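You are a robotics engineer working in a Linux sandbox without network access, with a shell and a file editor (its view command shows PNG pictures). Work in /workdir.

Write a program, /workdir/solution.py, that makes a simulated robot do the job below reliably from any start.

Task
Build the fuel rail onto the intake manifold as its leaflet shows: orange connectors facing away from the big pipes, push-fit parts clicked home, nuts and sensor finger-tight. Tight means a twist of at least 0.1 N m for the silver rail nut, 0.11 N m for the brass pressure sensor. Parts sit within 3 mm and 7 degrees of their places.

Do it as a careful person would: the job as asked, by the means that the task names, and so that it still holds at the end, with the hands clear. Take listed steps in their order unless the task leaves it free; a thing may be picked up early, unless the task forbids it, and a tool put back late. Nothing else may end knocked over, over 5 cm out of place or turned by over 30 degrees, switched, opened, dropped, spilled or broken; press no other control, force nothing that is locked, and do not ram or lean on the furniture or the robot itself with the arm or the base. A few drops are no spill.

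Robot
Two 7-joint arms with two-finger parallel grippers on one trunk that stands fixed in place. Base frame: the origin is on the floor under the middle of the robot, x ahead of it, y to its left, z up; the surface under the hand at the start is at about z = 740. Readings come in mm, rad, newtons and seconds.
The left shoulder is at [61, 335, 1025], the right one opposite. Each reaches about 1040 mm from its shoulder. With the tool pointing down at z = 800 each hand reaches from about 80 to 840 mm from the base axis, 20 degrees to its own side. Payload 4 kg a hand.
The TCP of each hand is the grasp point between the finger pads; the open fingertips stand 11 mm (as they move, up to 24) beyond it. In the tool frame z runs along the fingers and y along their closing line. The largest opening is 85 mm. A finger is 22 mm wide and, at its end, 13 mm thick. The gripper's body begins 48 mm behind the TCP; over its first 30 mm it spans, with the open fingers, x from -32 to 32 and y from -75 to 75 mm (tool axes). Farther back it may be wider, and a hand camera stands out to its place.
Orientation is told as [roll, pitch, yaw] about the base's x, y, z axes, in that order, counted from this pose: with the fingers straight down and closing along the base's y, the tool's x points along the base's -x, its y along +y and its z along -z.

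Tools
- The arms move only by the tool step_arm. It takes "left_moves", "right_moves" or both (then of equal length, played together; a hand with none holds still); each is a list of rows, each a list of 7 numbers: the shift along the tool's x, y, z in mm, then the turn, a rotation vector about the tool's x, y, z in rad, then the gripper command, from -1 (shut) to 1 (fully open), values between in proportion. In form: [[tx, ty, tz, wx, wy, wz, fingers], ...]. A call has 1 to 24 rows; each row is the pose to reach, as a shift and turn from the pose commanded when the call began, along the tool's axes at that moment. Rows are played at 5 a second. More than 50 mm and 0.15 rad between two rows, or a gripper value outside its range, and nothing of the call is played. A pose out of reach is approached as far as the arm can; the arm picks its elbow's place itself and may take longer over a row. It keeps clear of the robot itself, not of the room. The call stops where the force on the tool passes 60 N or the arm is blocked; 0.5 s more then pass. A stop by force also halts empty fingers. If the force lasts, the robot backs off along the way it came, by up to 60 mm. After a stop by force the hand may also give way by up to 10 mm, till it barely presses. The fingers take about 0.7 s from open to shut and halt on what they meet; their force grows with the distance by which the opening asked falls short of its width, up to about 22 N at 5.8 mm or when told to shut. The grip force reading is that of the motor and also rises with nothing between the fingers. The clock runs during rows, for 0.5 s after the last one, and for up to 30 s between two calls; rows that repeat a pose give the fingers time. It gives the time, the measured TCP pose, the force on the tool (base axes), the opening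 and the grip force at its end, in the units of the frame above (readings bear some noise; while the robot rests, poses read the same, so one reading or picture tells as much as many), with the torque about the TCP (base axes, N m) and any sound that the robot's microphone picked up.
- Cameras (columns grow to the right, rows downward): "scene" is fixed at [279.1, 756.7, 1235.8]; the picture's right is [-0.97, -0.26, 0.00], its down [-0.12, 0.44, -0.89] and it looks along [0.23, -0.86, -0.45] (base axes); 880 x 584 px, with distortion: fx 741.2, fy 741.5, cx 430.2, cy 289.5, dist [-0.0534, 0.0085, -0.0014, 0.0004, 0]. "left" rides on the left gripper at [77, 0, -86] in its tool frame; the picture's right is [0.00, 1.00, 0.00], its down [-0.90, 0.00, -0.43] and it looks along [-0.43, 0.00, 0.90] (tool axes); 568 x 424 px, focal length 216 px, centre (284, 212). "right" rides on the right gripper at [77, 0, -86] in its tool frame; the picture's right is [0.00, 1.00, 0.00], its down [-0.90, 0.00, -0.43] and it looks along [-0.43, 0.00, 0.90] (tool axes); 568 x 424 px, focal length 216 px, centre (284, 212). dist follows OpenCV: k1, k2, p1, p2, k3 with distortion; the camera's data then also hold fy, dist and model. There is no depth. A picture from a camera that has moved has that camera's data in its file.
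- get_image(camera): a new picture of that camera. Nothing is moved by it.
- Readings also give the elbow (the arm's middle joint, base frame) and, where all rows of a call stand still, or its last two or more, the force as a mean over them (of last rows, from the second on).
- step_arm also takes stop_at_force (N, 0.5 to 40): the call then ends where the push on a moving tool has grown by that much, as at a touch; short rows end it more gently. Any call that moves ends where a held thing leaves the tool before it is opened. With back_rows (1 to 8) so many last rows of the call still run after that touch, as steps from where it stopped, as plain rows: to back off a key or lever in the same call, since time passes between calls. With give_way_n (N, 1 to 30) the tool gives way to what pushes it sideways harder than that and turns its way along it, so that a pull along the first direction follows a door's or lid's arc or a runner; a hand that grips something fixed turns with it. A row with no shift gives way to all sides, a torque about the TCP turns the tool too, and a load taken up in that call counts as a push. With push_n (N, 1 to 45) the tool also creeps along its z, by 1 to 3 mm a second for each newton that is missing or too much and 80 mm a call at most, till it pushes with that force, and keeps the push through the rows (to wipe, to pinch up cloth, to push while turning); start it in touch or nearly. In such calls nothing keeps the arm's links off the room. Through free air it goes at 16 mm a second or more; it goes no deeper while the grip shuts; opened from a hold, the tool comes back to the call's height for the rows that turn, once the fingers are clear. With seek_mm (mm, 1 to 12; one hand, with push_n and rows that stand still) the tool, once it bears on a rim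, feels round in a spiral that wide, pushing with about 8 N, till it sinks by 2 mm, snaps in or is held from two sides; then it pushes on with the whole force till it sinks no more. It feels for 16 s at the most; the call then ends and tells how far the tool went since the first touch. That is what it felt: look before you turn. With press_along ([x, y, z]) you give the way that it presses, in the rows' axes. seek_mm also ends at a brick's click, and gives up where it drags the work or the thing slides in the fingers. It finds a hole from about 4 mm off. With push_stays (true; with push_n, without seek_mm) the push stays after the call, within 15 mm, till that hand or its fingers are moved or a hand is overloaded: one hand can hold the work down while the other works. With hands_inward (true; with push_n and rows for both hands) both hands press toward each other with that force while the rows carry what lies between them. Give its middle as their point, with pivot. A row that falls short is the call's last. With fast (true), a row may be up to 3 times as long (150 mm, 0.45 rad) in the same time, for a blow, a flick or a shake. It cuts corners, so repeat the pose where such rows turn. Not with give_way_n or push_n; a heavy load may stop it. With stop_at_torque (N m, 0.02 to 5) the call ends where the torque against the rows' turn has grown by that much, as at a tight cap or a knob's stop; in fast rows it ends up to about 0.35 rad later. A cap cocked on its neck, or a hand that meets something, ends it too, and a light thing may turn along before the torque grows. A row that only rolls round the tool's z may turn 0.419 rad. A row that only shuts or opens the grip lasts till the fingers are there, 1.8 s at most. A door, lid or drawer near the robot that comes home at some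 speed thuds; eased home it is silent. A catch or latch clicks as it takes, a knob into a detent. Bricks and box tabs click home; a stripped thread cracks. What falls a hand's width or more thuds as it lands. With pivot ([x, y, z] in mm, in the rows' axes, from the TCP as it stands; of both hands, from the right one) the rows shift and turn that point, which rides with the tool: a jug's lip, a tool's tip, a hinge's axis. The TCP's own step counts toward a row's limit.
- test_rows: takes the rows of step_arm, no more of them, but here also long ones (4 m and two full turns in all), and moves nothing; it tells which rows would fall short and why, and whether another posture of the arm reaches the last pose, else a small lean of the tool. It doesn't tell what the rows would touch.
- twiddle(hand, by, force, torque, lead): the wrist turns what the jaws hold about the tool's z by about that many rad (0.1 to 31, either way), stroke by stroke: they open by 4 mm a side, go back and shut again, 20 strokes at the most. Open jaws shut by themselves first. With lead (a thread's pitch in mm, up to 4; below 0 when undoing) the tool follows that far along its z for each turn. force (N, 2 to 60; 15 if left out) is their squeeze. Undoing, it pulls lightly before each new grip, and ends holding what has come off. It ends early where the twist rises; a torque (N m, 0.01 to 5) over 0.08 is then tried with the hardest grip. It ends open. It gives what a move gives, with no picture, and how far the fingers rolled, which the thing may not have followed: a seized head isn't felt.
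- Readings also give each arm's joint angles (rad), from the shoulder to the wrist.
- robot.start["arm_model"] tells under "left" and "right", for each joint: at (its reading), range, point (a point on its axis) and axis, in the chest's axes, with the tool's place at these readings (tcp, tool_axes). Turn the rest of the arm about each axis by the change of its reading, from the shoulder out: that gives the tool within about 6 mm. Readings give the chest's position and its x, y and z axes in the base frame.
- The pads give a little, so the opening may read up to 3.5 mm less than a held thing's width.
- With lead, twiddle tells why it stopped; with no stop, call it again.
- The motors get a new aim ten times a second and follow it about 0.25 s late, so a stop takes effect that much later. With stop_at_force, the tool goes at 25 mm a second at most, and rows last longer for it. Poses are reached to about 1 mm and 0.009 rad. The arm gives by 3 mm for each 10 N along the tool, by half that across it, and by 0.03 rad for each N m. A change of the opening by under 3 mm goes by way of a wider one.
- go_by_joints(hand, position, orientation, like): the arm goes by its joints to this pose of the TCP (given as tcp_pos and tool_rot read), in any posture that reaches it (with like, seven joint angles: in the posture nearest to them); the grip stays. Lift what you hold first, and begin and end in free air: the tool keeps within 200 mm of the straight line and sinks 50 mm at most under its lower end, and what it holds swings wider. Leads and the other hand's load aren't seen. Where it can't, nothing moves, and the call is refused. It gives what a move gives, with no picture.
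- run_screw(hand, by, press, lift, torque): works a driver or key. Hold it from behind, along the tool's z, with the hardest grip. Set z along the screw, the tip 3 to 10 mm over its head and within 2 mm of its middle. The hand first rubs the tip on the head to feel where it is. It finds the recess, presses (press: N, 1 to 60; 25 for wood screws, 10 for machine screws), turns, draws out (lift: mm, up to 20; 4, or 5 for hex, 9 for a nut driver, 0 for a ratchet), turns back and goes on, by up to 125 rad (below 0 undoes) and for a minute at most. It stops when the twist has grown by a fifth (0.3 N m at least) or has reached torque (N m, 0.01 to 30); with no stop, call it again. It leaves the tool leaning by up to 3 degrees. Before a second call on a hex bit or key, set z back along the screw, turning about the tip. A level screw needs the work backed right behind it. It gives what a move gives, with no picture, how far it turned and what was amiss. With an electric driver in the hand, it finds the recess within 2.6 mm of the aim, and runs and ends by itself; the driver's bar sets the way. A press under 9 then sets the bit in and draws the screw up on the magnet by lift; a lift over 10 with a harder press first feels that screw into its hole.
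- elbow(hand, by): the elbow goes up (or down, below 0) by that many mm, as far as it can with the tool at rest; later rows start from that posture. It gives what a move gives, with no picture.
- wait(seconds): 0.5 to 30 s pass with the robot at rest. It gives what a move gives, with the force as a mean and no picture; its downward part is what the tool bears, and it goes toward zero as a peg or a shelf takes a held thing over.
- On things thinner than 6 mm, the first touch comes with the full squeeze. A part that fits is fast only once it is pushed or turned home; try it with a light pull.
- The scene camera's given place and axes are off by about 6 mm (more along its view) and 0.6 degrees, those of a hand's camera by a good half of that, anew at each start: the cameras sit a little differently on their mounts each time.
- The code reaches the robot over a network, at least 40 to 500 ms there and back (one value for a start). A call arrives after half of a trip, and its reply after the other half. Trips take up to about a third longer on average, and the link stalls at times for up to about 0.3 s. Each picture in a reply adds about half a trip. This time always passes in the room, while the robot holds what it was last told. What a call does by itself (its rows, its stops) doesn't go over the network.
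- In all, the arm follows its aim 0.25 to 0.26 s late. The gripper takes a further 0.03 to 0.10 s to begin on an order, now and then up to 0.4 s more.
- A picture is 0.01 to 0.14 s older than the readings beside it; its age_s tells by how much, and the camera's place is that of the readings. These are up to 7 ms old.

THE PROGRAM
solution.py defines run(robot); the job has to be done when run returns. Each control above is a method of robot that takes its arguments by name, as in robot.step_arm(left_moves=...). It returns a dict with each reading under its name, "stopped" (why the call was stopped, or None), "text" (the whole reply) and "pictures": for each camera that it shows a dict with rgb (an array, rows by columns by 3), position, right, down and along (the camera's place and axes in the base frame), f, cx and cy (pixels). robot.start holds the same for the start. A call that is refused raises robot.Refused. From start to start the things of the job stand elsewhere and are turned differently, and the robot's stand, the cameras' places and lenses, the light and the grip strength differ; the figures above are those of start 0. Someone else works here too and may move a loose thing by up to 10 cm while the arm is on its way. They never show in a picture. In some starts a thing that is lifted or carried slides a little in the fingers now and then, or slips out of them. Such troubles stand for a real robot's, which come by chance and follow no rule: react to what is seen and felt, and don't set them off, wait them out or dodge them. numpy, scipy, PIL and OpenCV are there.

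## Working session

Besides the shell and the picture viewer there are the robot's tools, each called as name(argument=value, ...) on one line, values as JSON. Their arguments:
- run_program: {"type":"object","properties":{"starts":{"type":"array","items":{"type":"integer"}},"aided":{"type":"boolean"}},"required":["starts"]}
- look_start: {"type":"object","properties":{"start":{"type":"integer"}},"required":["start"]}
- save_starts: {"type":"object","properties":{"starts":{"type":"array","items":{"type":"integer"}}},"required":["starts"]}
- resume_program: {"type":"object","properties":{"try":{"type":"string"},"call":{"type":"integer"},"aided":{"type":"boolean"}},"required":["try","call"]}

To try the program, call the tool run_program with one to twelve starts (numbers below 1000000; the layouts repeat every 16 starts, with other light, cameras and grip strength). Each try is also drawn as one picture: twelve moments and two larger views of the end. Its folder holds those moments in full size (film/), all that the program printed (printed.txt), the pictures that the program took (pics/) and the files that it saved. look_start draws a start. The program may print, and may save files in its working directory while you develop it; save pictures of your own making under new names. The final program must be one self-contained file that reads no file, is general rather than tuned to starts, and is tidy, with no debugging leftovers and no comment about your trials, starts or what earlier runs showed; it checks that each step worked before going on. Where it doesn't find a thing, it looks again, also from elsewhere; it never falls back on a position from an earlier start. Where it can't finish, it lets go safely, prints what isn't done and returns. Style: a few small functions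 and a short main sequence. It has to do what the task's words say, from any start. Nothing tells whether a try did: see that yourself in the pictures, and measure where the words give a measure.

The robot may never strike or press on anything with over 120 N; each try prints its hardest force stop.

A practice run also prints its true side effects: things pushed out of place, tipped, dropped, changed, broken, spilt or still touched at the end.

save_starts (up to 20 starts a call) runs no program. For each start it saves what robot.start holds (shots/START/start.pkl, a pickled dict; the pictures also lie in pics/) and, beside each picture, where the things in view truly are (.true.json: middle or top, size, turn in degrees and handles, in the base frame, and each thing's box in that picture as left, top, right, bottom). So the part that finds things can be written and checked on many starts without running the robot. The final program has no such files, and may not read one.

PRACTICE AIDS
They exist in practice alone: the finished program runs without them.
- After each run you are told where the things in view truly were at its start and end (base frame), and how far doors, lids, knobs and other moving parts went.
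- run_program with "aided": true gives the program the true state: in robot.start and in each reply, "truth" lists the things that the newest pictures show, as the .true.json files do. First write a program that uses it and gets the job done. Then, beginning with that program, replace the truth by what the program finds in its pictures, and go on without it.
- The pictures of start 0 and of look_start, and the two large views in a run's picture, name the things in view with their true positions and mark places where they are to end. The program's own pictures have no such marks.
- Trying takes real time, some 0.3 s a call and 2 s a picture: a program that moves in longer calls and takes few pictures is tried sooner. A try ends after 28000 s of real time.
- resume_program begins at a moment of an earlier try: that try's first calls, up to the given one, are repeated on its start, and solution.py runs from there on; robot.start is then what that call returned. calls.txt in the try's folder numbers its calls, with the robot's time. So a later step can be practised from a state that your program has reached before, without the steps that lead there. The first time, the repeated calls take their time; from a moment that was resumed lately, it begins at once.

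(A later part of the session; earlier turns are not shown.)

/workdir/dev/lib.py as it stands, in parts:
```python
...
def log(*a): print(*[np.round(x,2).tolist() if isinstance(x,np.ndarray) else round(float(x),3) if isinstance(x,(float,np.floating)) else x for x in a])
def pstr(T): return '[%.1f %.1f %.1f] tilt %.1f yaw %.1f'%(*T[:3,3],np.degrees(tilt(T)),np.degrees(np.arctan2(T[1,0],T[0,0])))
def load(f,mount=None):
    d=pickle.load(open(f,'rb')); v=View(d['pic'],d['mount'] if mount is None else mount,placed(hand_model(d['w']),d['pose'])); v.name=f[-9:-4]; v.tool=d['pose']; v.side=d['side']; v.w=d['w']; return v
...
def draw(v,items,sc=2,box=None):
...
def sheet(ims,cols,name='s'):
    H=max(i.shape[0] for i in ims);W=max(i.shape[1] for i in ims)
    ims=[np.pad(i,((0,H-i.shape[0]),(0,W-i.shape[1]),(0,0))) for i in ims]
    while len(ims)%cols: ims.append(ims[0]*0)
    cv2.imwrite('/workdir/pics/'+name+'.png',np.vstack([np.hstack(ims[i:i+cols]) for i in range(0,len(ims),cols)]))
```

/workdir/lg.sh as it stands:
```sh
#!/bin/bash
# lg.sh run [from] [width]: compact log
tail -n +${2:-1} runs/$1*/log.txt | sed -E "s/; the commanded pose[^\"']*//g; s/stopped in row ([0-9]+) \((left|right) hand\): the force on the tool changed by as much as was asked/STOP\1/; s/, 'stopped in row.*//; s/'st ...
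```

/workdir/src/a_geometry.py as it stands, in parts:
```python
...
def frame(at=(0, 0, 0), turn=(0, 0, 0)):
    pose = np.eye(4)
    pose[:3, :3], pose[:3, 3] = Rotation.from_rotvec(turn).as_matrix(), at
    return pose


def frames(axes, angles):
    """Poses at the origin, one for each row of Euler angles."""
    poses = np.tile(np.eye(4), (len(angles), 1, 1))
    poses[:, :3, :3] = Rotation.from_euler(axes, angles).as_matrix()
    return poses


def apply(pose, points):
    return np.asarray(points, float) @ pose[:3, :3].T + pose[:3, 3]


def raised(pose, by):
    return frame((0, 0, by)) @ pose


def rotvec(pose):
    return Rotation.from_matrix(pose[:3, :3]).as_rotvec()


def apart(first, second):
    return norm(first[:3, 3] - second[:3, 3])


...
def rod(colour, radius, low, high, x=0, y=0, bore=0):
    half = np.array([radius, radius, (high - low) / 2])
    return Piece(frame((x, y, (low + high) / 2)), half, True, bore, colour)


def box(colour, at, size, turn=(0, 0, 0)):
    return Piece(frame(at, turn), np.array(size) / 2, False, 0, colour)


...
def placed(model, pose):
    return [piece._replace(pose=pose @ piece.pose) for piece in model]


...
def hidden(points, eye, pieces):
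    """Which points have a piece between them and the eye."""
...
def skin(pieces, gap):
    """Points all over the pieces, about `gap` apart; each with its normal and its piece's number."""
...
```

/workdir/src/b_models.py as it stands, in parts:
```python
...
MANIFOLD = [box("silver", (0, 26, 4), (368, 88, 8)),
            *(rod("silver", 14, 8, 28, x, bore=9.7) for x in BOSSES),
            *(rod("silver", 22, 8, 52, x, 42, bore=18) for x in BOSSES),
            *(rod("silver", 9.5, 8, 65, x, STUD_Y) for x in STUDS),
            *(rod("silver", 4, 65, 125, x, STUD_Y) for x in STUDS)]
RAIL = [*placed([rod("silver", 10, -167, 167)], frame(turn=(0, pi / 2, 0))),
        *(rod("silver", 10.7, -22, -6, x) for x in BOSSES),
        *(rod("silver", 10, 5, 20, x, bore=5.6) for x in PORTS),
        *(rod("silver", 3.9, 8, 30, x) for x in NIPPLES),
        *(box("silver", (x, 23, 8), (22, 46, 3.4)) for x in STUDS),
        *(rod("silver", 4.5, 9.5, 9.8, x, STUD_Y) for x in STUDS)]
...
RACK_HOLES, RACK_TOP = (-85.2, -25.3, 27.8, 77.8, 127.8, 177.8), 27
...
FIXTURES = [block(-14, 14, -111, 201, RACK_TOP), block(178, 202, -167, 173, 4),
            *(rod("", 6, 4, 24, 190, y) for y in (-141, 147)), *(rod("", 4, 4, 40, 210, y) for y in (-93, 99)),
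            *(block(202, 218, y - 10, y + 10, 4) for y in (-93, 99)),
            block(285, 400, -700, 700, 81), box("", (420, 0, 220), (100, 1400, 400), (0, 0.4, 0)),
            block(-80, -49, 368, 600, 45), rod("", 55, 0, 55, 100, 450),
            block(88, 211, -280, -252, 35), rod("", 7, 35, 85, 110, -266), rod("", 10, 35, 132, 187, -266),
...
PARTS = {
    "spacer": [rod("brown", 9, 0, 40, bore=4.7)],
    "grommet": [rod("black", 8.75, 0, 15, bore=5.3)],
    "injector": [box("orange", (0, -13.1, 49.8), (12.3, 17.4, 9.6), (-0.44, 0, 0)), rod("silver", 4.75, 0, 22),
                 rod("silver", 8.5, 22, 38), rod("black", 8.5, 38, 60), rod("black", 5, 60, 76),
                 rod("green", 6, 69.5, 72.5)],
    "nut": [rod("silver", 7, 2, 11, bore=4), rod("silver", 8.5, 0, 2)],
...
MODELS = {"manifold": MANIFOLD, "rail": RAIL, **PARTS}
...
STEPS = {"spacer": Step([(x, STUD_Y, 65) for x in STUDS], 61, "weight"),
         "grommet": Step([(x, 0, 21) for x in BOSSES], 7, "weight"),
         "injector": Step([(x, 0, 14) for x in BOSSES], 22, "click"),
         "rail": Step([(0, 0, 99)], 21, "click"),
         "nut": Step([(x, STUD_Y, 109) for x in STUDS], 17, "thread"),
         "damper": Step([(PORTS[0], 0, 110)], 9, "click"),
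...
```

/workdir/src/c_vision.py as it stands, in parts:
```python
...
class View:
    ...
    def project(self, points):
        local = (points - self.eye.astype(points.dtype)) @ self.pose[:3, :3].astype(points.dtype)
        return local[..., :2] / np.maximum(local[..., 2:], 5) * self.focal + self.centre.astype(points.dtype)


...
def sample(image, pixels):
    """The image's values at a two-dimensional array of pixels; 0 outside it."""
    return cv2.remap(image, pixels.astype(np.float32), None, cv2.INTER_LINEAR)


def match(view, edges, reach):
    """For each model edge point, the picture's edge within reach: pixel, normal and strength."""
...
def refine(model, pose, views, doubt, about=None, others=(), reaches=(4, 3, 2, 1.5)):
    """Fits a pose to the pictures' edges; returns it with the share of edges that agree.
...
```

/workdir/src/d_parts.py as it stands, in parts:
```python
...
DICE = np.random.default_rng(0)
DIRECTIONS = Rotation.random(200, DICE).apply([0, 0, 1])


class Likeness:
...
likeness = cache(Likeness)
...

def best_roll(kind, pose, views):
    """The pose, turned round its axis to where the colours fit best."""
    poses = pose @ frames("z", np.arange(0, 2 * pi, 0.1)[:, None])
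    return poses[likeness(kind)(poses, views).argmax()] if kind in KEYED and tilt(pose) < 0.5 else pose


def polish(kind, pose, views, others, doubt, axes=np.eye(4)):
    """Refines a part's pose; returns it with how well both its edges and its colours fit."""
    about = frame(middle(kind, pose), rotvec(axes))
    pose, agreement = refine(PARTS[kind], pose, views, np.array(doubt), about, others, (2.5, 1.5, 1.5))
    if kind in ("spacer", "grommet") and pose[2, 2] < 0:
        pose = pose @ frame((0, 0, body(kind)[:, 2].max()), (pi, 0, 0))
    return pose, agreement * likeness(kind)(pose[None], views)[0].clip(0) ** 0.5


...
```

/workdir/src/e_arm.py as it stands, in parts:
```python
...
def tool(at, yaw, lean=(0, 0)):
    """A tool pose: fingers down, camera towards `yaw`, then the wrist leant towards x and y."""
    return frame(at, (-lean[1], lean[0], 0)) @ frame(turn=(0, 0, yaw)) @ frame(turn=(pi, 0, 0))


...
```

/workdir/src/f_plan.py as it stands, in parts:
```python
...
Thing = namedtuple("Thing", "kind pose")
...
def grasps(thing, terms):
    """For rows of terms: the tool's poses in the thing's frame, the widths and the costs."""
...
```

```bash
cd /workdir && cat > dev/q1.py <<'E'
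exec(open('/workdir/dev/lib.py').read())
d='/workdir/runs/018_start12'
vs=[load(d+'/v%04d.pkl'%n) for n in (231,233,235)]
B=frame((335.4,99.5,739.7),(0,0,np.radians(.1)))
others=placed(FIXTURES,B)
p0=frame((335.5,14.3,744.7),(0,0,-pi/2))
p1=best_roll('injector',p0,vs); print(pstr(p1))
p,f=polish('injector',p1,vs,others,(2,2,1,.1,.1,.2)); print(pstr(p),f)
ims=[draw(v,[placed(PARTS['injector'],p)],4,((335,14,790),55)) for v in vs]
ims+=[draw(v,[],4,((335,14,790),55)) for v in vs]
sheet(ims,3)
E
python3 dev/q1.py
```

```text
[335.5 14.3 744.7] tilt 0.0 yaw -32.7
[334.3 14.2 744.9] tilt 1.1 yaw -24.7 0.5136320876423873
```

View /workdir/pics/s.png

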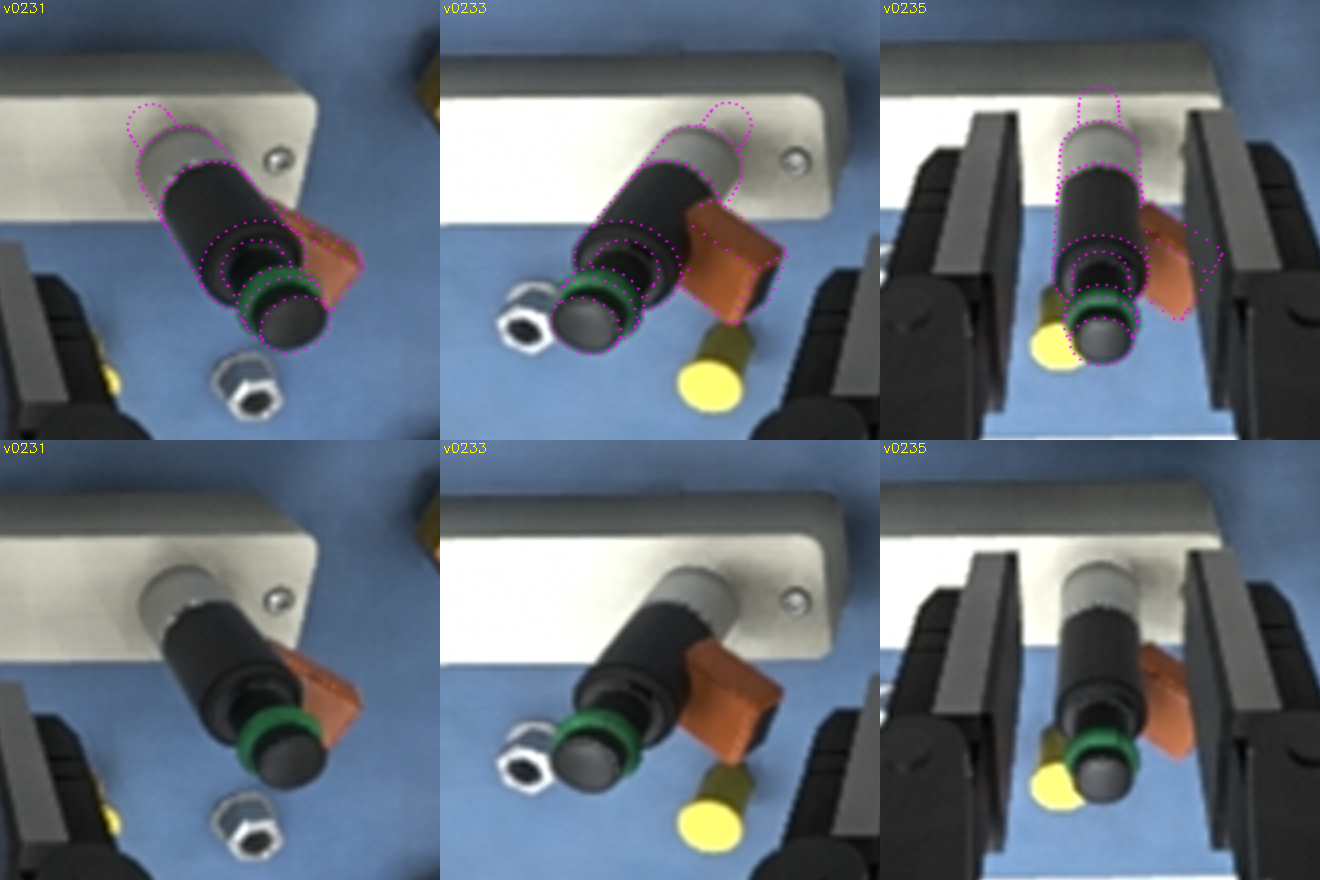

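```bash
cd /workdir && cat > dev/q2.py <<'E'
exec(open('/workdir/dev/lib.py').read())
def cases():
    out=[]
    for d in sorted(glob.glob('/workdir/runs/018_*')):
        L=open(d+'/log.txt').read().split('\n'); looks=[]
        for l in L:
            if l.startswith('CALIBRATED'): B=frame(list(map(float,re.findall(r'\[([^\]]*)\] tilt',l)[0].split())))
            m=re.match(r'  #(\d+) look',l)
            if m: looks.append(int(m[1]))
            m=re.match(r'EXAMINE injector .* -> \[(.*)\] tilt (\S+) yaw (\S+) (\S+)',l)
            if m and float(m[2])<10 and float(m[4])>.4:
                out.append((d[-8:],[load(d+'/v%04d.pkl'%n) for n in looks[-3:]],frame(list(map(float,m[1].split())),(0,0,np.radians(float(m[3])))),B))
    return out
if __name__=='__main__':
  ims=[]
  for name,vs,p0,B in cases():
    others=placed(FIXTURES,B)
    hole=min((apply(B,(0,y,5)) for y in RACK_HOLES),key=lambda h:norm(h-p0[:3,3])); p0[:3,3]=hole
    p,a=refine(PARTS['injector'][1:],p0,vs,np.array([1,1,1,.05,.05,1e-4]),p0@frame((0,0,22)),others+placed(PARTS['injector'][:1],p0),(2.5,1.5,1.5))
    A=np.radians(np.arange(-25,25.1,.5)); P=p@frames('z',A[:,None])
    r=[np.degrees(A[likeness('injector')(P,w).argmax()]) for w in [vs]+[[v] for v in vs]]
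    p2=P[likeness('injector')(P,vs).argmax()]
    q,f=polish('injector',p2,vs,others,(1,1,1,.05,.05,.2))
    print(name,pstr(p),'%.2f'%a,'hole',(apply(p,(0,0,22))-hole)[:2].round(1),r,pstr(q),'%.2f'%f)
    ims+=[draw(v,[placed(PARTS['injector'],p2)],4,(apply(p2,(0,-7,52)),32)) for v in vs]
  sheet(ims,6)
E
python3 dev/q2.py
```

```text
8_start0 [433.9 177.1 745.5] tilt 0.8 yaw 12.3 0.75 hole [-1.  -0.6] [np.float64(1.5000000000000002), np.float64(6.5), np.float64(-0.5), np.float64(-23.0)] [433.8 177.1 745.4] tilt 0.8 yaw 12.4 0.61
_start11 [435.8 15.9 744.9] tilt 1.8 yaw -175.9 0.20 hole [0.5 0.7] [np.float64(-17.5), np.float64(-17.5), np.float64(-25.0), np.float64(6.000000000000001)] [435.5 17.2 744.8] tilt 3.0 yaw 163.0 0.06
_start12 [334.3 14.1 745.0] tilt 1.2 yaw -36.3 0.66 hole [-0.7 -0.1] [np.float64(6.000000000000001), np.float64(11.0), np.float64(18.5), np.float64(-8.0)] [334.3 14.2 744.9] tilt 1.1 yaw -24.4 0.50
_start12 [335.8 276.4 744.9] tilt 0.9 yaw 17.6 0.62 hole [ 0.2 -0.6] [np.float64(5.0), np.float64(-14.999999999999998), np.float64(5.0), np.float64(3.5)] [335.8 276.4 744.9] tilt 0.9 yaw 17.6 0.49
8_start7 [485.1 -135.5 744.9] tilt 0.8 yaw -56.6 0.74 hole [0.3 0.1] [np.float64(-4.5), np.float64(-11.0), np.float64(-4.5), np.float64(-23.0)] [485.1 -135.5 744.9] tilt 0.7 yaw -57.4 0.59
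8_start7 [485.2 127.9 744.8] tilt 0.7 yaw -169.6 0.81 hole [0.4 0.2] [np.float64(-5.0), np.float64(7.0), np.float64(-0.5), np.float64(-6.5)] [485.2 127.9 744.8] tilt 0.8 yaw -169.6 0.63
8_start7 [485.3 -134.6 744.8] tilt 0.5 yaw 130.9 0.80 hole [0.2 0.6] [np.float64(1.0), np.float64(-2.5), np.float64(1.0), np.float64(1.0)] [485.3 -134.6 744.9] tilt 0.6 yaw 130.7 0.64
8_start7 [484.6 -135.0 744.9] tilt 0.7 yaw -41.8 0.73 hole [-0.2  0.5] [np.float64(1.5000000000000002), np.float64(2.0), np.float64(-9.0), np.float64(1.5000000000000002)] [484.5 -135.0 744.9] tilt 0.8 yaw -42.6 0.57
```

View /workdir/pics/s.png

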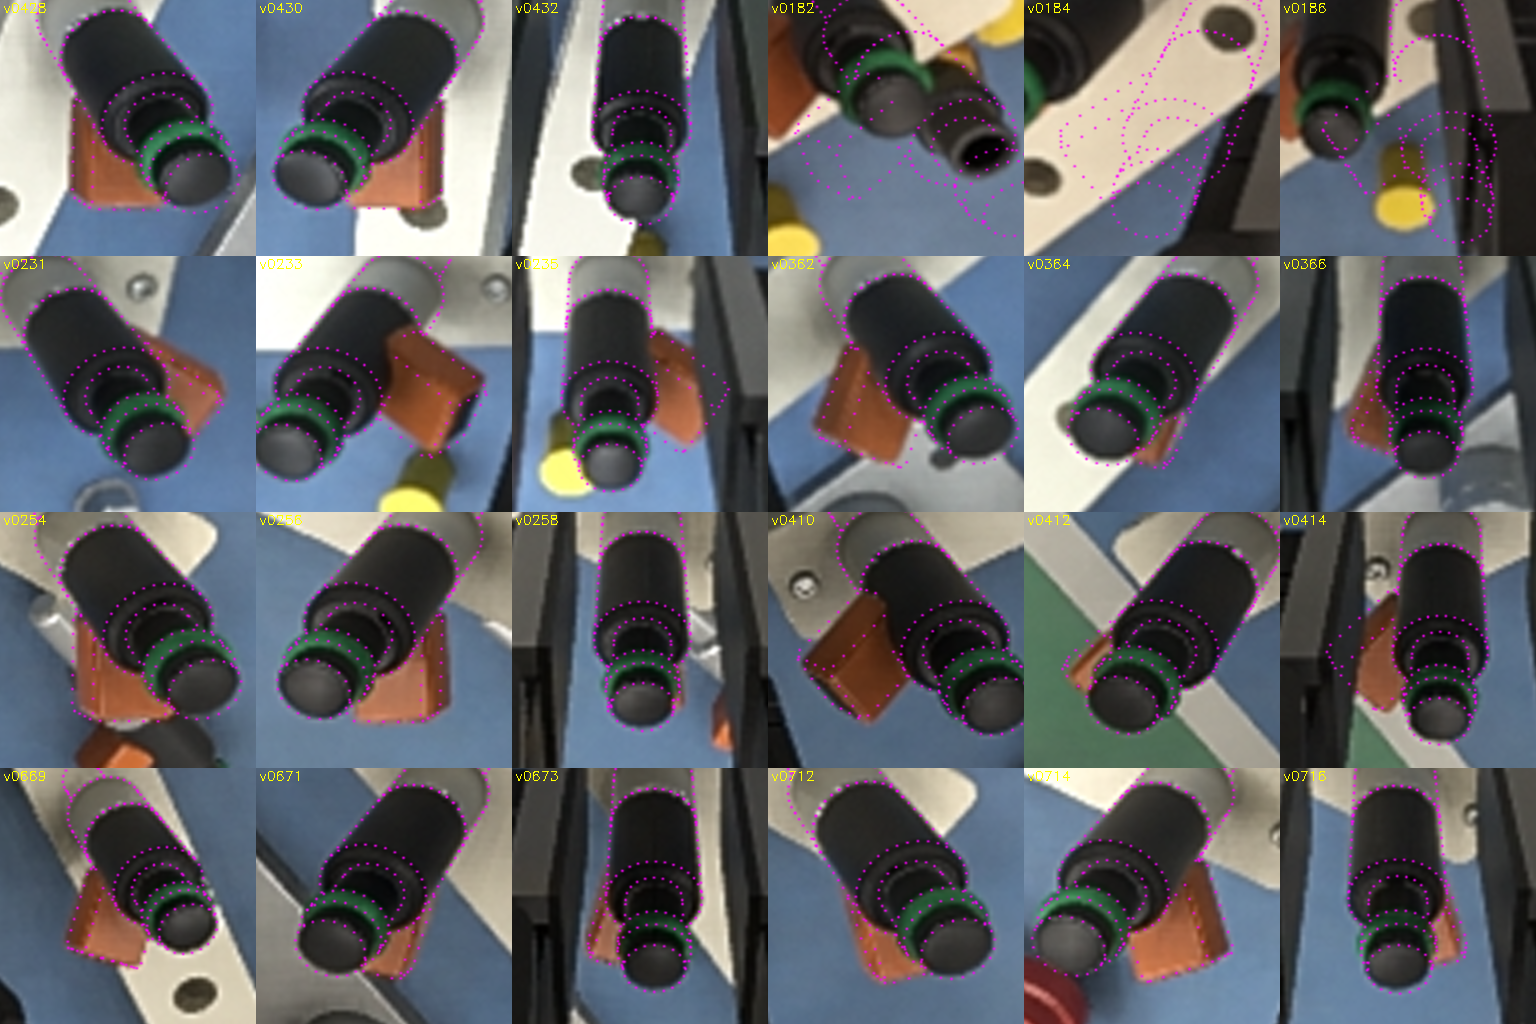

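```bash
cd /workdir && cat > dev/q3.py <<'E'
exec(open('/workdir/dev/lib.py').read())
ims=[]
for d in sorted(glob.glob('/workdir/runs/018_*')):
    L=open(d+'/log.txt').read().split('\n'); looks=[]; kind=None
    for l in L:
        m=re.match(r'  #(\d+) look',l)
        if m: looks.append(int(m[1]))
        if l.startswith('CHECK injector'):
            print(d[-8:],looks[-2:],l)
            for n in looks[-2:]:
                v=load(d+'/v%04d.pkl'%n); ims.append(draw(v,[],3.5,(apply(v.tool,(0,0,25+35*(n==looks[-1]))),54)))
sheet(ims,4)
E
python3 dev/q3.py
```

```text
8_start0 [440, 446] CHECK injector [-0.0 -0.1 0.4] tilt 0.4 yaw -0.6 0.421 snap
_start11 [194, 199] CHECK injector [0.1 -0.7 1.8] tilt 0.8 yaw 13.4 0.463 snap
_start12 [242, 262] CHECK injector [-0.0 -0.6 1.1] tilt 0.7 yaw 6.7 0.535 snappopsnap
_start12 [374, 388] CHECK injector [-0.3 -0.5 0.7] tilt 0.7 yaw -2.4 0.608 snap
8_start7 [266, 272] CHECK injector [0.0 -0.3 0.3] tilt 0.3 yaw 2.4 0.621 snap
8_start7 [421, 426] CHECK injector [0.0 -0.4 0.4] tilt 0.4 yaw -1.3 0.678 snap
8_start7 [684, 690] CHECK injector [-0.4 -0.0 -0.2] tilt 0.5 yaw -3.4 0.362 snap
8_start7 [723, 729] CHECK injector [-0.3 -0.2 0.3] tilt 0.3 yaw -1.2 0.673 snap
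```

View /workdir/pics/s.png

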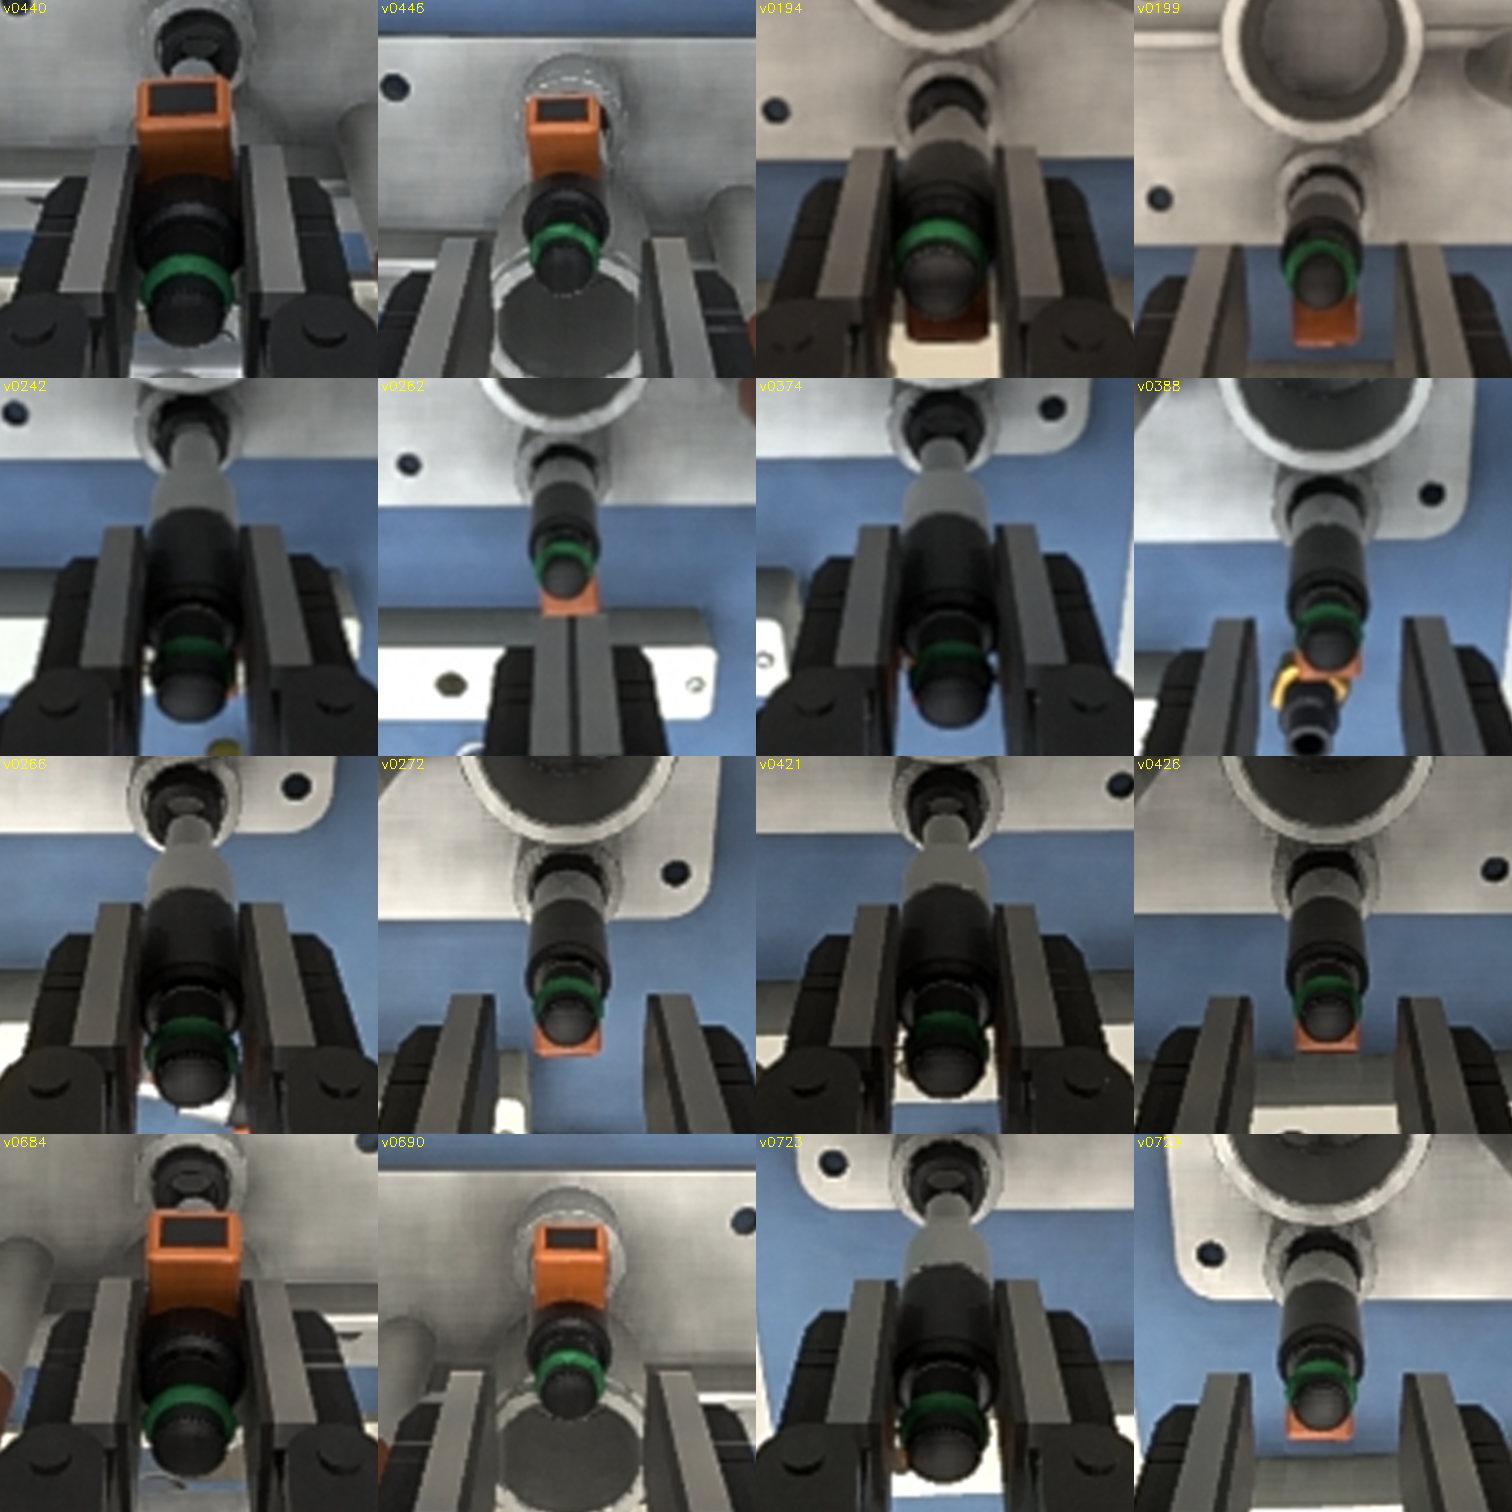

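```bash
cd /workdir && cat > dev/q4.py <<'E'
__name__='x'
exec(open('/workdir/dev/q2.py').read())
M0=PARTS['injector']
face=M0[0]._replace(pose=M0[0].pose@frame((0,-8.7,0)),half=np.array([4.7,.2,3.]),colour='black')
M1=M0+[face]
def run(vs,p,others,doubt,reaches):
    for M in (M0,M1):
        r=[]
        for a in (-12,-8,-4,0,4,8,12):
            q,g=refine(M,p@frame(turn=(0,0,np.radians(a))),vs,np.array(doubt),p@frame((0,0,50)),others,reaches)
            r.append('%.1f/%.2f'%(np.degrees(rotvec(inv(p)@q)[2]),g))
        print('   ',*r)
    return q
ims=[]
for name,n in (('0',440),('7',684)):
    v=load('/workdir/runs/018_start%s/v%04d.pkl'%(name,n))
    hold=grasps(Thing('injector',np.eye(4)),np.array([[0,-pi/2,0,0,0]]))[0][0]
    p=v.tool@inv(hold); print(n,(inv(v.tool)@p)[:3,1])
    q=run([v],p,v.hand[:8],(.5,.1,4,.005,.08,.1),(6,4,2,1.5)); ims.append(draw(v,[placed(M1,q)],5,(apply(v.tool,(0,0,25)),45)))
for name,vs,p0,B in cases():
    if '11' in name: continue
    print(name); others=placed(FIXTURES,B)+vs[2].hand[:8]
    q=run(vs,p0,others,(1,1,1,.05,.05,.2),(4,2.5,1.5,1.5))
sheet(ims,2)
E
python3 dev/q4.py
```

```text
440 [-1.00000000e+00 -2.21700919e-16 -2.46519033e-32]
    -13.6/0.41 -0.5/0.53 0.0/0.54 0.1/0.56 0.3/0.57 5.0/0.55 5.0/0.54
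    -4.6/0.43 -0.4/0.52 0.2/0.50 0.2/0.49 0.4/0.49 4.6/0.50 4.9/0.49
684 [-1.00000000e+00 -2.24841052e-16 -2.46519033e-32]
    -3.0/0.62 -2.9/0.63 -2.6/0.60 2.0/0.58 2.0/0.59 2.2/0.59 6.8/0.50
    -2.1/0.60 -2.1/0.57 -1.7/0.56 0.5/0.56 1.1/0.58 0.9/0.57 6.3/0.53
8_start0
    -16.9/0.71 -16.7/0.70 0.7/0.75 0.8/0.74 1.2/0.78 3.9/0.75 4.0/0.74
    -16.9/0.71 -16.7/0.70 0.7/0.75 0.8/0.74 1.2/0.78 3.9/0.75 4.0/0.74
_start12
    -9.8/0.62 -11.7/0.63 -15.2/0.60 -0.2/0.63 13.4/0.69 13.3/0.71 13.7/0.69
    -9.8/0.62 -11.7/0.63 -15.7/0.61 -0.1/0.63 13.4/0.69 13.5/0.69 13.7/0.69
_start12
    -3.8/0.72 -3.6/0.71 -3.6/0.71 -3.4/0.70 -3.4/0.70 -2.8/0.65 13.1/0.68
    -3.8/0.72 -3.6/0.71 -3.6/0.71 -3.4/0.70 -3.4/0.70 -2.8/0.65 13.1/0.68
8_start7
    -3.9/0.75 -3.9/0.75 -3.8/0.74 -3.6/0.76 2.1/0.76 2.1/0.77 16.5/0.74
    -3.9/0.75 -3.9/0.75 -3.8/0.74 -3.6/0.76 2.1/0.76 2.1/0.77 16.5/0.74
8_start7
    -1.2/0.87 -1.1/0.87 -1.0/0.87 -0.9/0.86 -0.7/0.87 -0.7/0.87 -0.5/0.87
    -1.2/0.87 -1.1/0.87 -1.0/0.86 -0.9/0.87 -0.8/0.88 -0.7/0.87 -0.6/0.88
8_start7
    -3.9/0.75 -0.2/0.78 -0.0/0.80 0.1/0.80 3.5/0.75 8.3/0.78 19.7/0.79
    -3.9/0.75 -0.2/0.78 -0.0/0.80 0.1/0.80 3.5/0.75 8.3/0.78 19.7/0.79
8_start7
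    -17.3/0.75 -12.6/0.81 -2.4/0.75 -0.2/0.79 -0.2/0.78 -0.1/0.79 -0.1/0.78
    -17.3/0.75 -12.6/0.81 -2.4/0.75 -0.2/0.79 -0.2/0.78 -0.1/0.79 -0.1/0.78
```

View /workdir/pics/s.png

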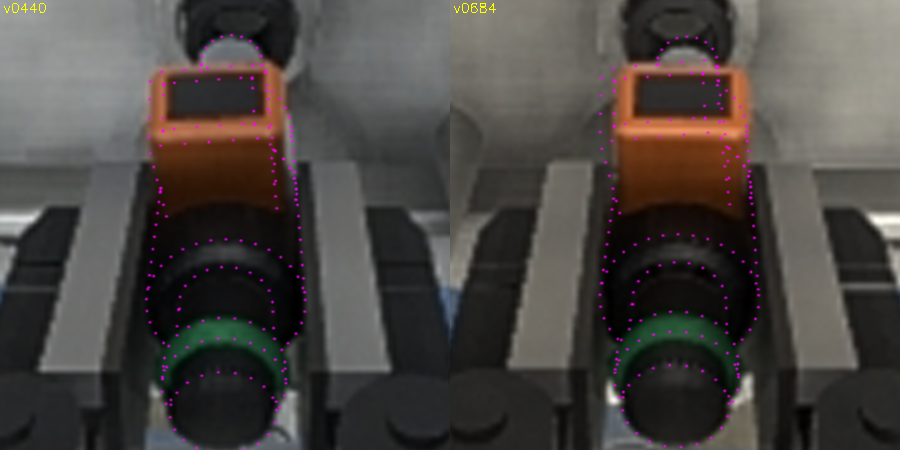

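```bash
cd /workdir && python3 - <<'E'
import re
p='src/b_models.py'; s=open(p).read()
s=s.replace('''                 rod("green", 6, 69.5, 72.5)],''','''                 rod("green", 6, 69.5, 72.5), box("black", (0, -21, 53.5), (9.4, 0.4, 6), (-0.44, 0, 0))],''')
open(p,'w').write(s)
p='src/d_parts.py'; s=open(p).read()
a=s.index('def best_roll'); b=s.index('def polish')
s=s[:a]+'''def best_roll(pose, views):
    """An injector's pose, turned round its axis till the connector best covers what is orange."""
    poses, score = pose @ frames("z", np.arange(0, 2 * pi, 0.02)[:, None]), 0
    points, normals = (CONNECTOR[:, k:k + 3] @ poses[:, :3, :3].transpose(0, 2, 1) for k in (0, 3))
    points += pose[:3, 3]
    for view in views:
        pixels, rays = view.project(points), view.eye - points
        areas = (normals * rays).sum(2).clip(0) / norm(rays, axis=2) ** 3 * sample(view.clear, pixels)
        areas[areas > 0] *= ~hidden(points[areas > 0], view.eye, placed(PARTS["injector"][3:6], pose))
        score += (areas * (sample(np.maximum(view.colours["orange"], view.colours["brown"]), pixels) - 127.0)).sum(1)
    return poses[np.argmax(score)]


'''+s[b:]
s=s.replace('''DIRECTIONS = Rotation.random(200, DICE).apply([0, 0, 1])
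''','''DIRECTIONS = Rotation.random(200, DICE).apply([0, 0, 1])
CONNECTOR = np.array([point for point in skin(PARTS["injector"], 1.5) if point[6] == 0])
''')
open(p,'w').write(s)
E
cat > dev/q5.py <<'E'
__name__='x'
exec(open('/workdir/dev/q2.py').read())
M=PARTS['injector']; ims=[]
def yaw(p,q): return round(float(np.degrees(rotvec(inv(p)@q)[2])),1)
print(len(CONNECTOR))
for name,n in (('0',440),('7',684)):
    v=load('/workdir/runs/018_start%s/v%04d.pkl'%(name,n))
    hold=grasps(Thing('injector',np.eye(4)),np.array([[0,-pi/2,0,0,0]]))[0][0]
    p=v.tool@inv(hold); q,g=refine(M,p,[v],np.array((.5,.1,4,.005,.08,.005)),p@frame((0,0,50)),v.hand[:8],(6,4,2,1.5))
    t0=time.time(); r=best_roll(q,[v]); print(n,yaw(p,r),time.time()-t0); ims.append(draw(v,[placed(M,r)],4,(apply(r,(0,-7,52)),32)))
for name,vs,p0,B in cases():
    if '11' in name: continue
    others=placed(FIXTURES,B)
    q,f=polish('injector',best_roll(p0,vs),vs,others,(1,1,1,.05,.05,.2)); r=best_roll(q,vs)
    print(name,pstr(p0),yaw(p0,q),yaw(p0,r),[yaw(p0,best_roll(q,[v])) for v in vs])
for name,n,at in (('0',446,None),('11',199,0),('12',262,0),('12',388,0),('7',272,0),('7',426,0),('7',690,0),('7',729,0)):
    v=load('/workdir/runs/018_start%s/v%04d.pkl'%(name,n)); L=open('/workdir/runs/018_start%s/log.txt'%name).read()
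    m=re.findall(r'SURVEY \[(.*)\] tilt \S+ yaw (\S+)',L[:L.index('#%d look'%n)])[-1]; Mf=frame(list(map(float,m[0].split())),(0,0,np.radians(float(m[1]))))
    Mf,_=refine(MANIFOLD,Mf,[v],np.array([2,2,.2,.001,.001,.02]),others=v.hand[:8])
    p=min((Mf@frame(s) for s in STEPS['injector'].seats),key=lambda p:apart(p,v.tool))
    q,f=polish('injector',p,[v],placed(MANIFOLD,Mf),(.3,.3,1,.03,.03,.2)); r=best_roll(q,[v]); print(name,n,yaw(p,q),yaw(p,r))
    ims.append(draw(v,[placed(M,r)],4,(apply(r,(0,-7,52)),32)))
sheet(ims,5)
E
python3 dev/q5.py
```

```text
476
440 1.2 0.07610821723937988
684 -1.3 0.07909846305847168
8_start0 [433.8 177.1 745.4] tilt 0.0 yaw 12.3 1.0 2.2 [3.3, -0.3, 1.0]
_start12 [331.9 14.1 744.3] tilt 0.0 yaw -36.3 14.7 14.7 [13.4, 13.4, 15.9]
_start12 [335.8 276.5 744.8] tilt 0.0 yaw 17.6 -0.7 1.6 [2.8, -0.7, 2.8]
8_start7 [485.1 -135.5 744.9] tilt 0.0 yaw -56.6 -0.1 -1.4 [-0.3, -2.5, -1.4]
8_start7 [485.2 127.9 744.8] tilt 0.0 yaw -169.6 0.0 0.0 [2.3, -0.1, -4.7]
8_start7 [485.3 -134.5 744.8] tilt 0.0 yaw 130.9 0.4 -0.9 [-2.1, -2.1, 1.5]
8_start7 [483.6 -134.7 744.2] tilt 0.0 yaw -41.8 -0.8 -1.0 [-0.8, -4.5, -2.2]
0 446 1.3 2.5
11 199 2.3 1.0
12 262 4.7 3.4
12 388 -2.3 -0.0
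7 272 2.4 -1.2
7 426 -1.5 0.8
7 690 -1.5 -1.5
7 729 -1.4 -1.5
```

View /workdir/pics/s.png

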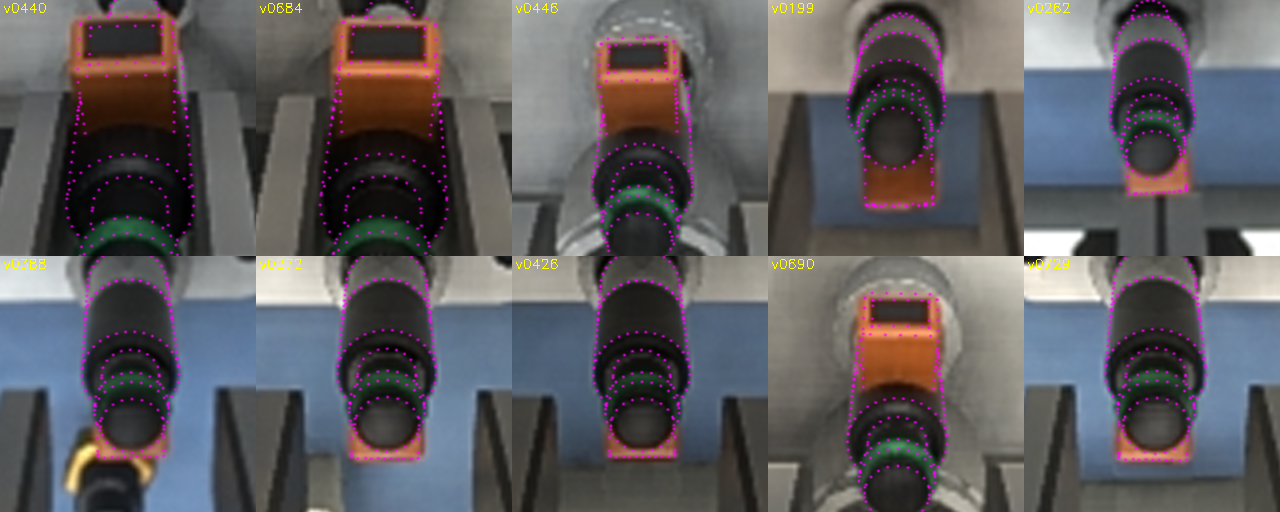

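```bash
cd /workdir && grep -n -B3 -E 'inhand.*(3\.31|3\.96|-2\.94)' runs/018_start*/log.txt | grep -E 'look|inhand' | cut -c1-150; ./lg.sh 018_start7 1 220 | awk '/EXAMINE rail/{f=1} f' | head -40
```

```text
runs/018_start0/log.txt-645-  #422 look l
runs/018_start0/log.txt:646:  inhand [-0.14, -0.01, -0.62] [-0.26, 3.31, 0.28] 0.561
runs/018_start12/log.txt-311-  #224 look r
runs/018_start12/log.txt:312:  inhand [0.02, 0.03, -0.48] [0.16, 3.96, -0.2] 0.523
runs/018_start7/log.txt-342-  #229 look r
runs/018_start7/log.txt:343:  inhand [0.26, -0.04, 0.76] [0.22, -2.94, -0.16] 0.779
EXAMINE rail [675.0 -47.5 773.0] tilt 0.1 yaw -90.0 -> [675.2 -47.4 773.0] tilt 0.7 yaw -90.0 0.621
TAKE rail right 20 lean 0.108 0.559
 #736 r 1638.3 [695.4 -24.1 832.7] h0.79 w 27.9 
 #737 r 1641.9 [674.4 -45.6 832.2] h1.57 w 27.9 
 #738 r 1644.3 [675.6 -46.8 794.9] h1.57 w 27.9 Mz -0.04 
 #739 r 1646.2 [676.0 -45.8 786.7] h1.57 w 27.9 
 #740 r 1647.4 [675.7 -45.8 786.6] h1.57 w 19.3 
 #741 r 1649.6 [675.7 -44.8 816.2] h1.57 w 19.3 F [-0.4,0.3,-3.7] 
 #742 r 1653.4 [569.4 -31.5 880.6] h1.54 w 19.3 F [0.5,-0.7,-3.5] Mz -0.03 
 #743 look r
 inhand [0.3,0.33,0.18] [-0.65,-0.76,-0.04] 0.572
 manifold [-0.48,0.05,-0.04] -2.457 0.24
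 #744 r 1656.7 [570.1 -31.5 910.0] h1.54 w 19.3 F [0.2,0.4,-3.8] 
 #745 r 1660.6 [675.4 -45.8 798.6] h1.57 w 19.3 F [1.1,0.5,-4.1] 
 #746 look r
 inhand [0.33,0.21,-0.07] [-1.07,-0.79,0.1] 0.554
 #747 r 1664.4 [675.5 -46.8 786.9] h1.57 l0.02,-0.01 w 19.3 F [-1.4,0.7,-2.6] {"STOP10's line,as far along as the tool got"}
 #748 r 1665.6 [675.8 -46.9 787.7] h1.57 l0.02,-0.01 w 27.5 
 #749 r 1668.1 [675.9 -46.0 821.7] h1.57 l0.02,-0.01 w 27.5 
TROUBLE the manifold is not where it was
 #750 r 1669.3 [675.8 -46.1 821.3] h1.57 l0.02,-0.01 w 35.5 
 #751 r 1672.0 [675.8 -46.1 862.0] h1.57 l0.02,-0.01 w 35.5 Mz 0.06 
 #752 r 1673.4 [675.7 -46.3 861.6] h1.57 l0.02,-0.01 w 85.2 
 #753 r 1678.4 [354.7 -166.0 905.0] h0.01 w 85.2 
 #754 look r
 #755 r 1681.9 [491.3 -166.9 904.1] h-0.00 w 85.2 
 #756 look r
 #757 r 1685.4 [629.5 -155.3 902.9] h-0.00 w 85.2 Mz 0.03 
 #758 look r
 #759 r 1688.9 [588.4 -313.0 903.6] h-0.00 w 85.2 
 #760 look r
 #761 r 1692.2 [479.7 -314.4 903.2] h-0.00 w 85.2 
 #762 look r
 #763 r 1695.5 [355.6 -317.9 905.8] h-0.00 w 85.2 
 #764 look r
 #765 l 1697.7 [381.6 489.5 1059.8] h0.00 w 85.5 
 #766 r 1701.5 [379.8 -491.6 1058.2] h-0.00 w 85.2 
 #767 l 1705.8 [358.1 -17.4 904.3] h0.00 w 85.5 
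 #768 look l
 #769 l 1709.1 [491.3 -13.0 903.5] h0.00 w 85.5 Mz 0.04 
```

```bash
cd /workdir && cat > dev/q6.py <<'E'
exec(open('/workdir/dev/lib.py').read())
v=load('/workdir/runs/018_start7/v0743.pkl')
Mf=frame((569.3,-32.8,739.3),(0,0,np.radians(-91.9)))
asm=MANIFOLD+[p for k in ('spacer','grommet','injector') for s in STEPS[k].seats for p in placed(MODELS[k],frame(s))]
R=raised(Mf,99+29)
about=frame(apply(v.tool,(0,0,18)),rotvec(v.tool))
R,a=refine(RAIL,R,[v],np.array([1,1,1,.03,.02,.02]),about,v.hand[:8],(6,4,2,1.5)); print(pstr(R),a)
for hand in (v.hand[:8],v.hand[:9]):
  for name,model in (('asm',asm),('man',MANIFOLD)):
    p,a=refine(model,Mf,[v],np.array([2,2,.2,.001,.001,.02]),others=hand+placed(RAIL,R)+(placed(asm[len(MANIFOLD):],Mf) if name=='man' else [])); print(name,pstr(p),a,(inv(Mf)@p)[:3,3],rotvec(inv(Mf)@p)[2]*1000)
ims=[draw(v,[placed(RAIL,R)+placed(asm,p)],2),draw(v,[],2)]
sheet(ims,1)
E
python3 dev/q6.py
```

```text
[569.5 -32.8 866.9] tilt 1.3 yaw -91.8 0.5791787
asm [569.6 -32.6 739.3] tilt 0.0 yaw -91.8 0.7225001 [-0.17839413  0.3156306  -0.00350384] 2.4534989733455492
man [569.6 -32.6 739.3] tilt 0.0 yaw -91.8 0.79435736 [-0.18334457  0.26994527 -0.02153971] 1.5433940450405854
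asm [569.6 -32.6 739.3] tilt 0.0 yaw -91.8 0.7225001 [-0.17839413  0.3156306  -0.00350384] 2.4534989733455492
man [569.6 -32.6 739.3] tilt 0.0 yaw -91.8 0.79435736 [-0.18334457  0.26994527 -0.02153971] 1.5433940450405854
```

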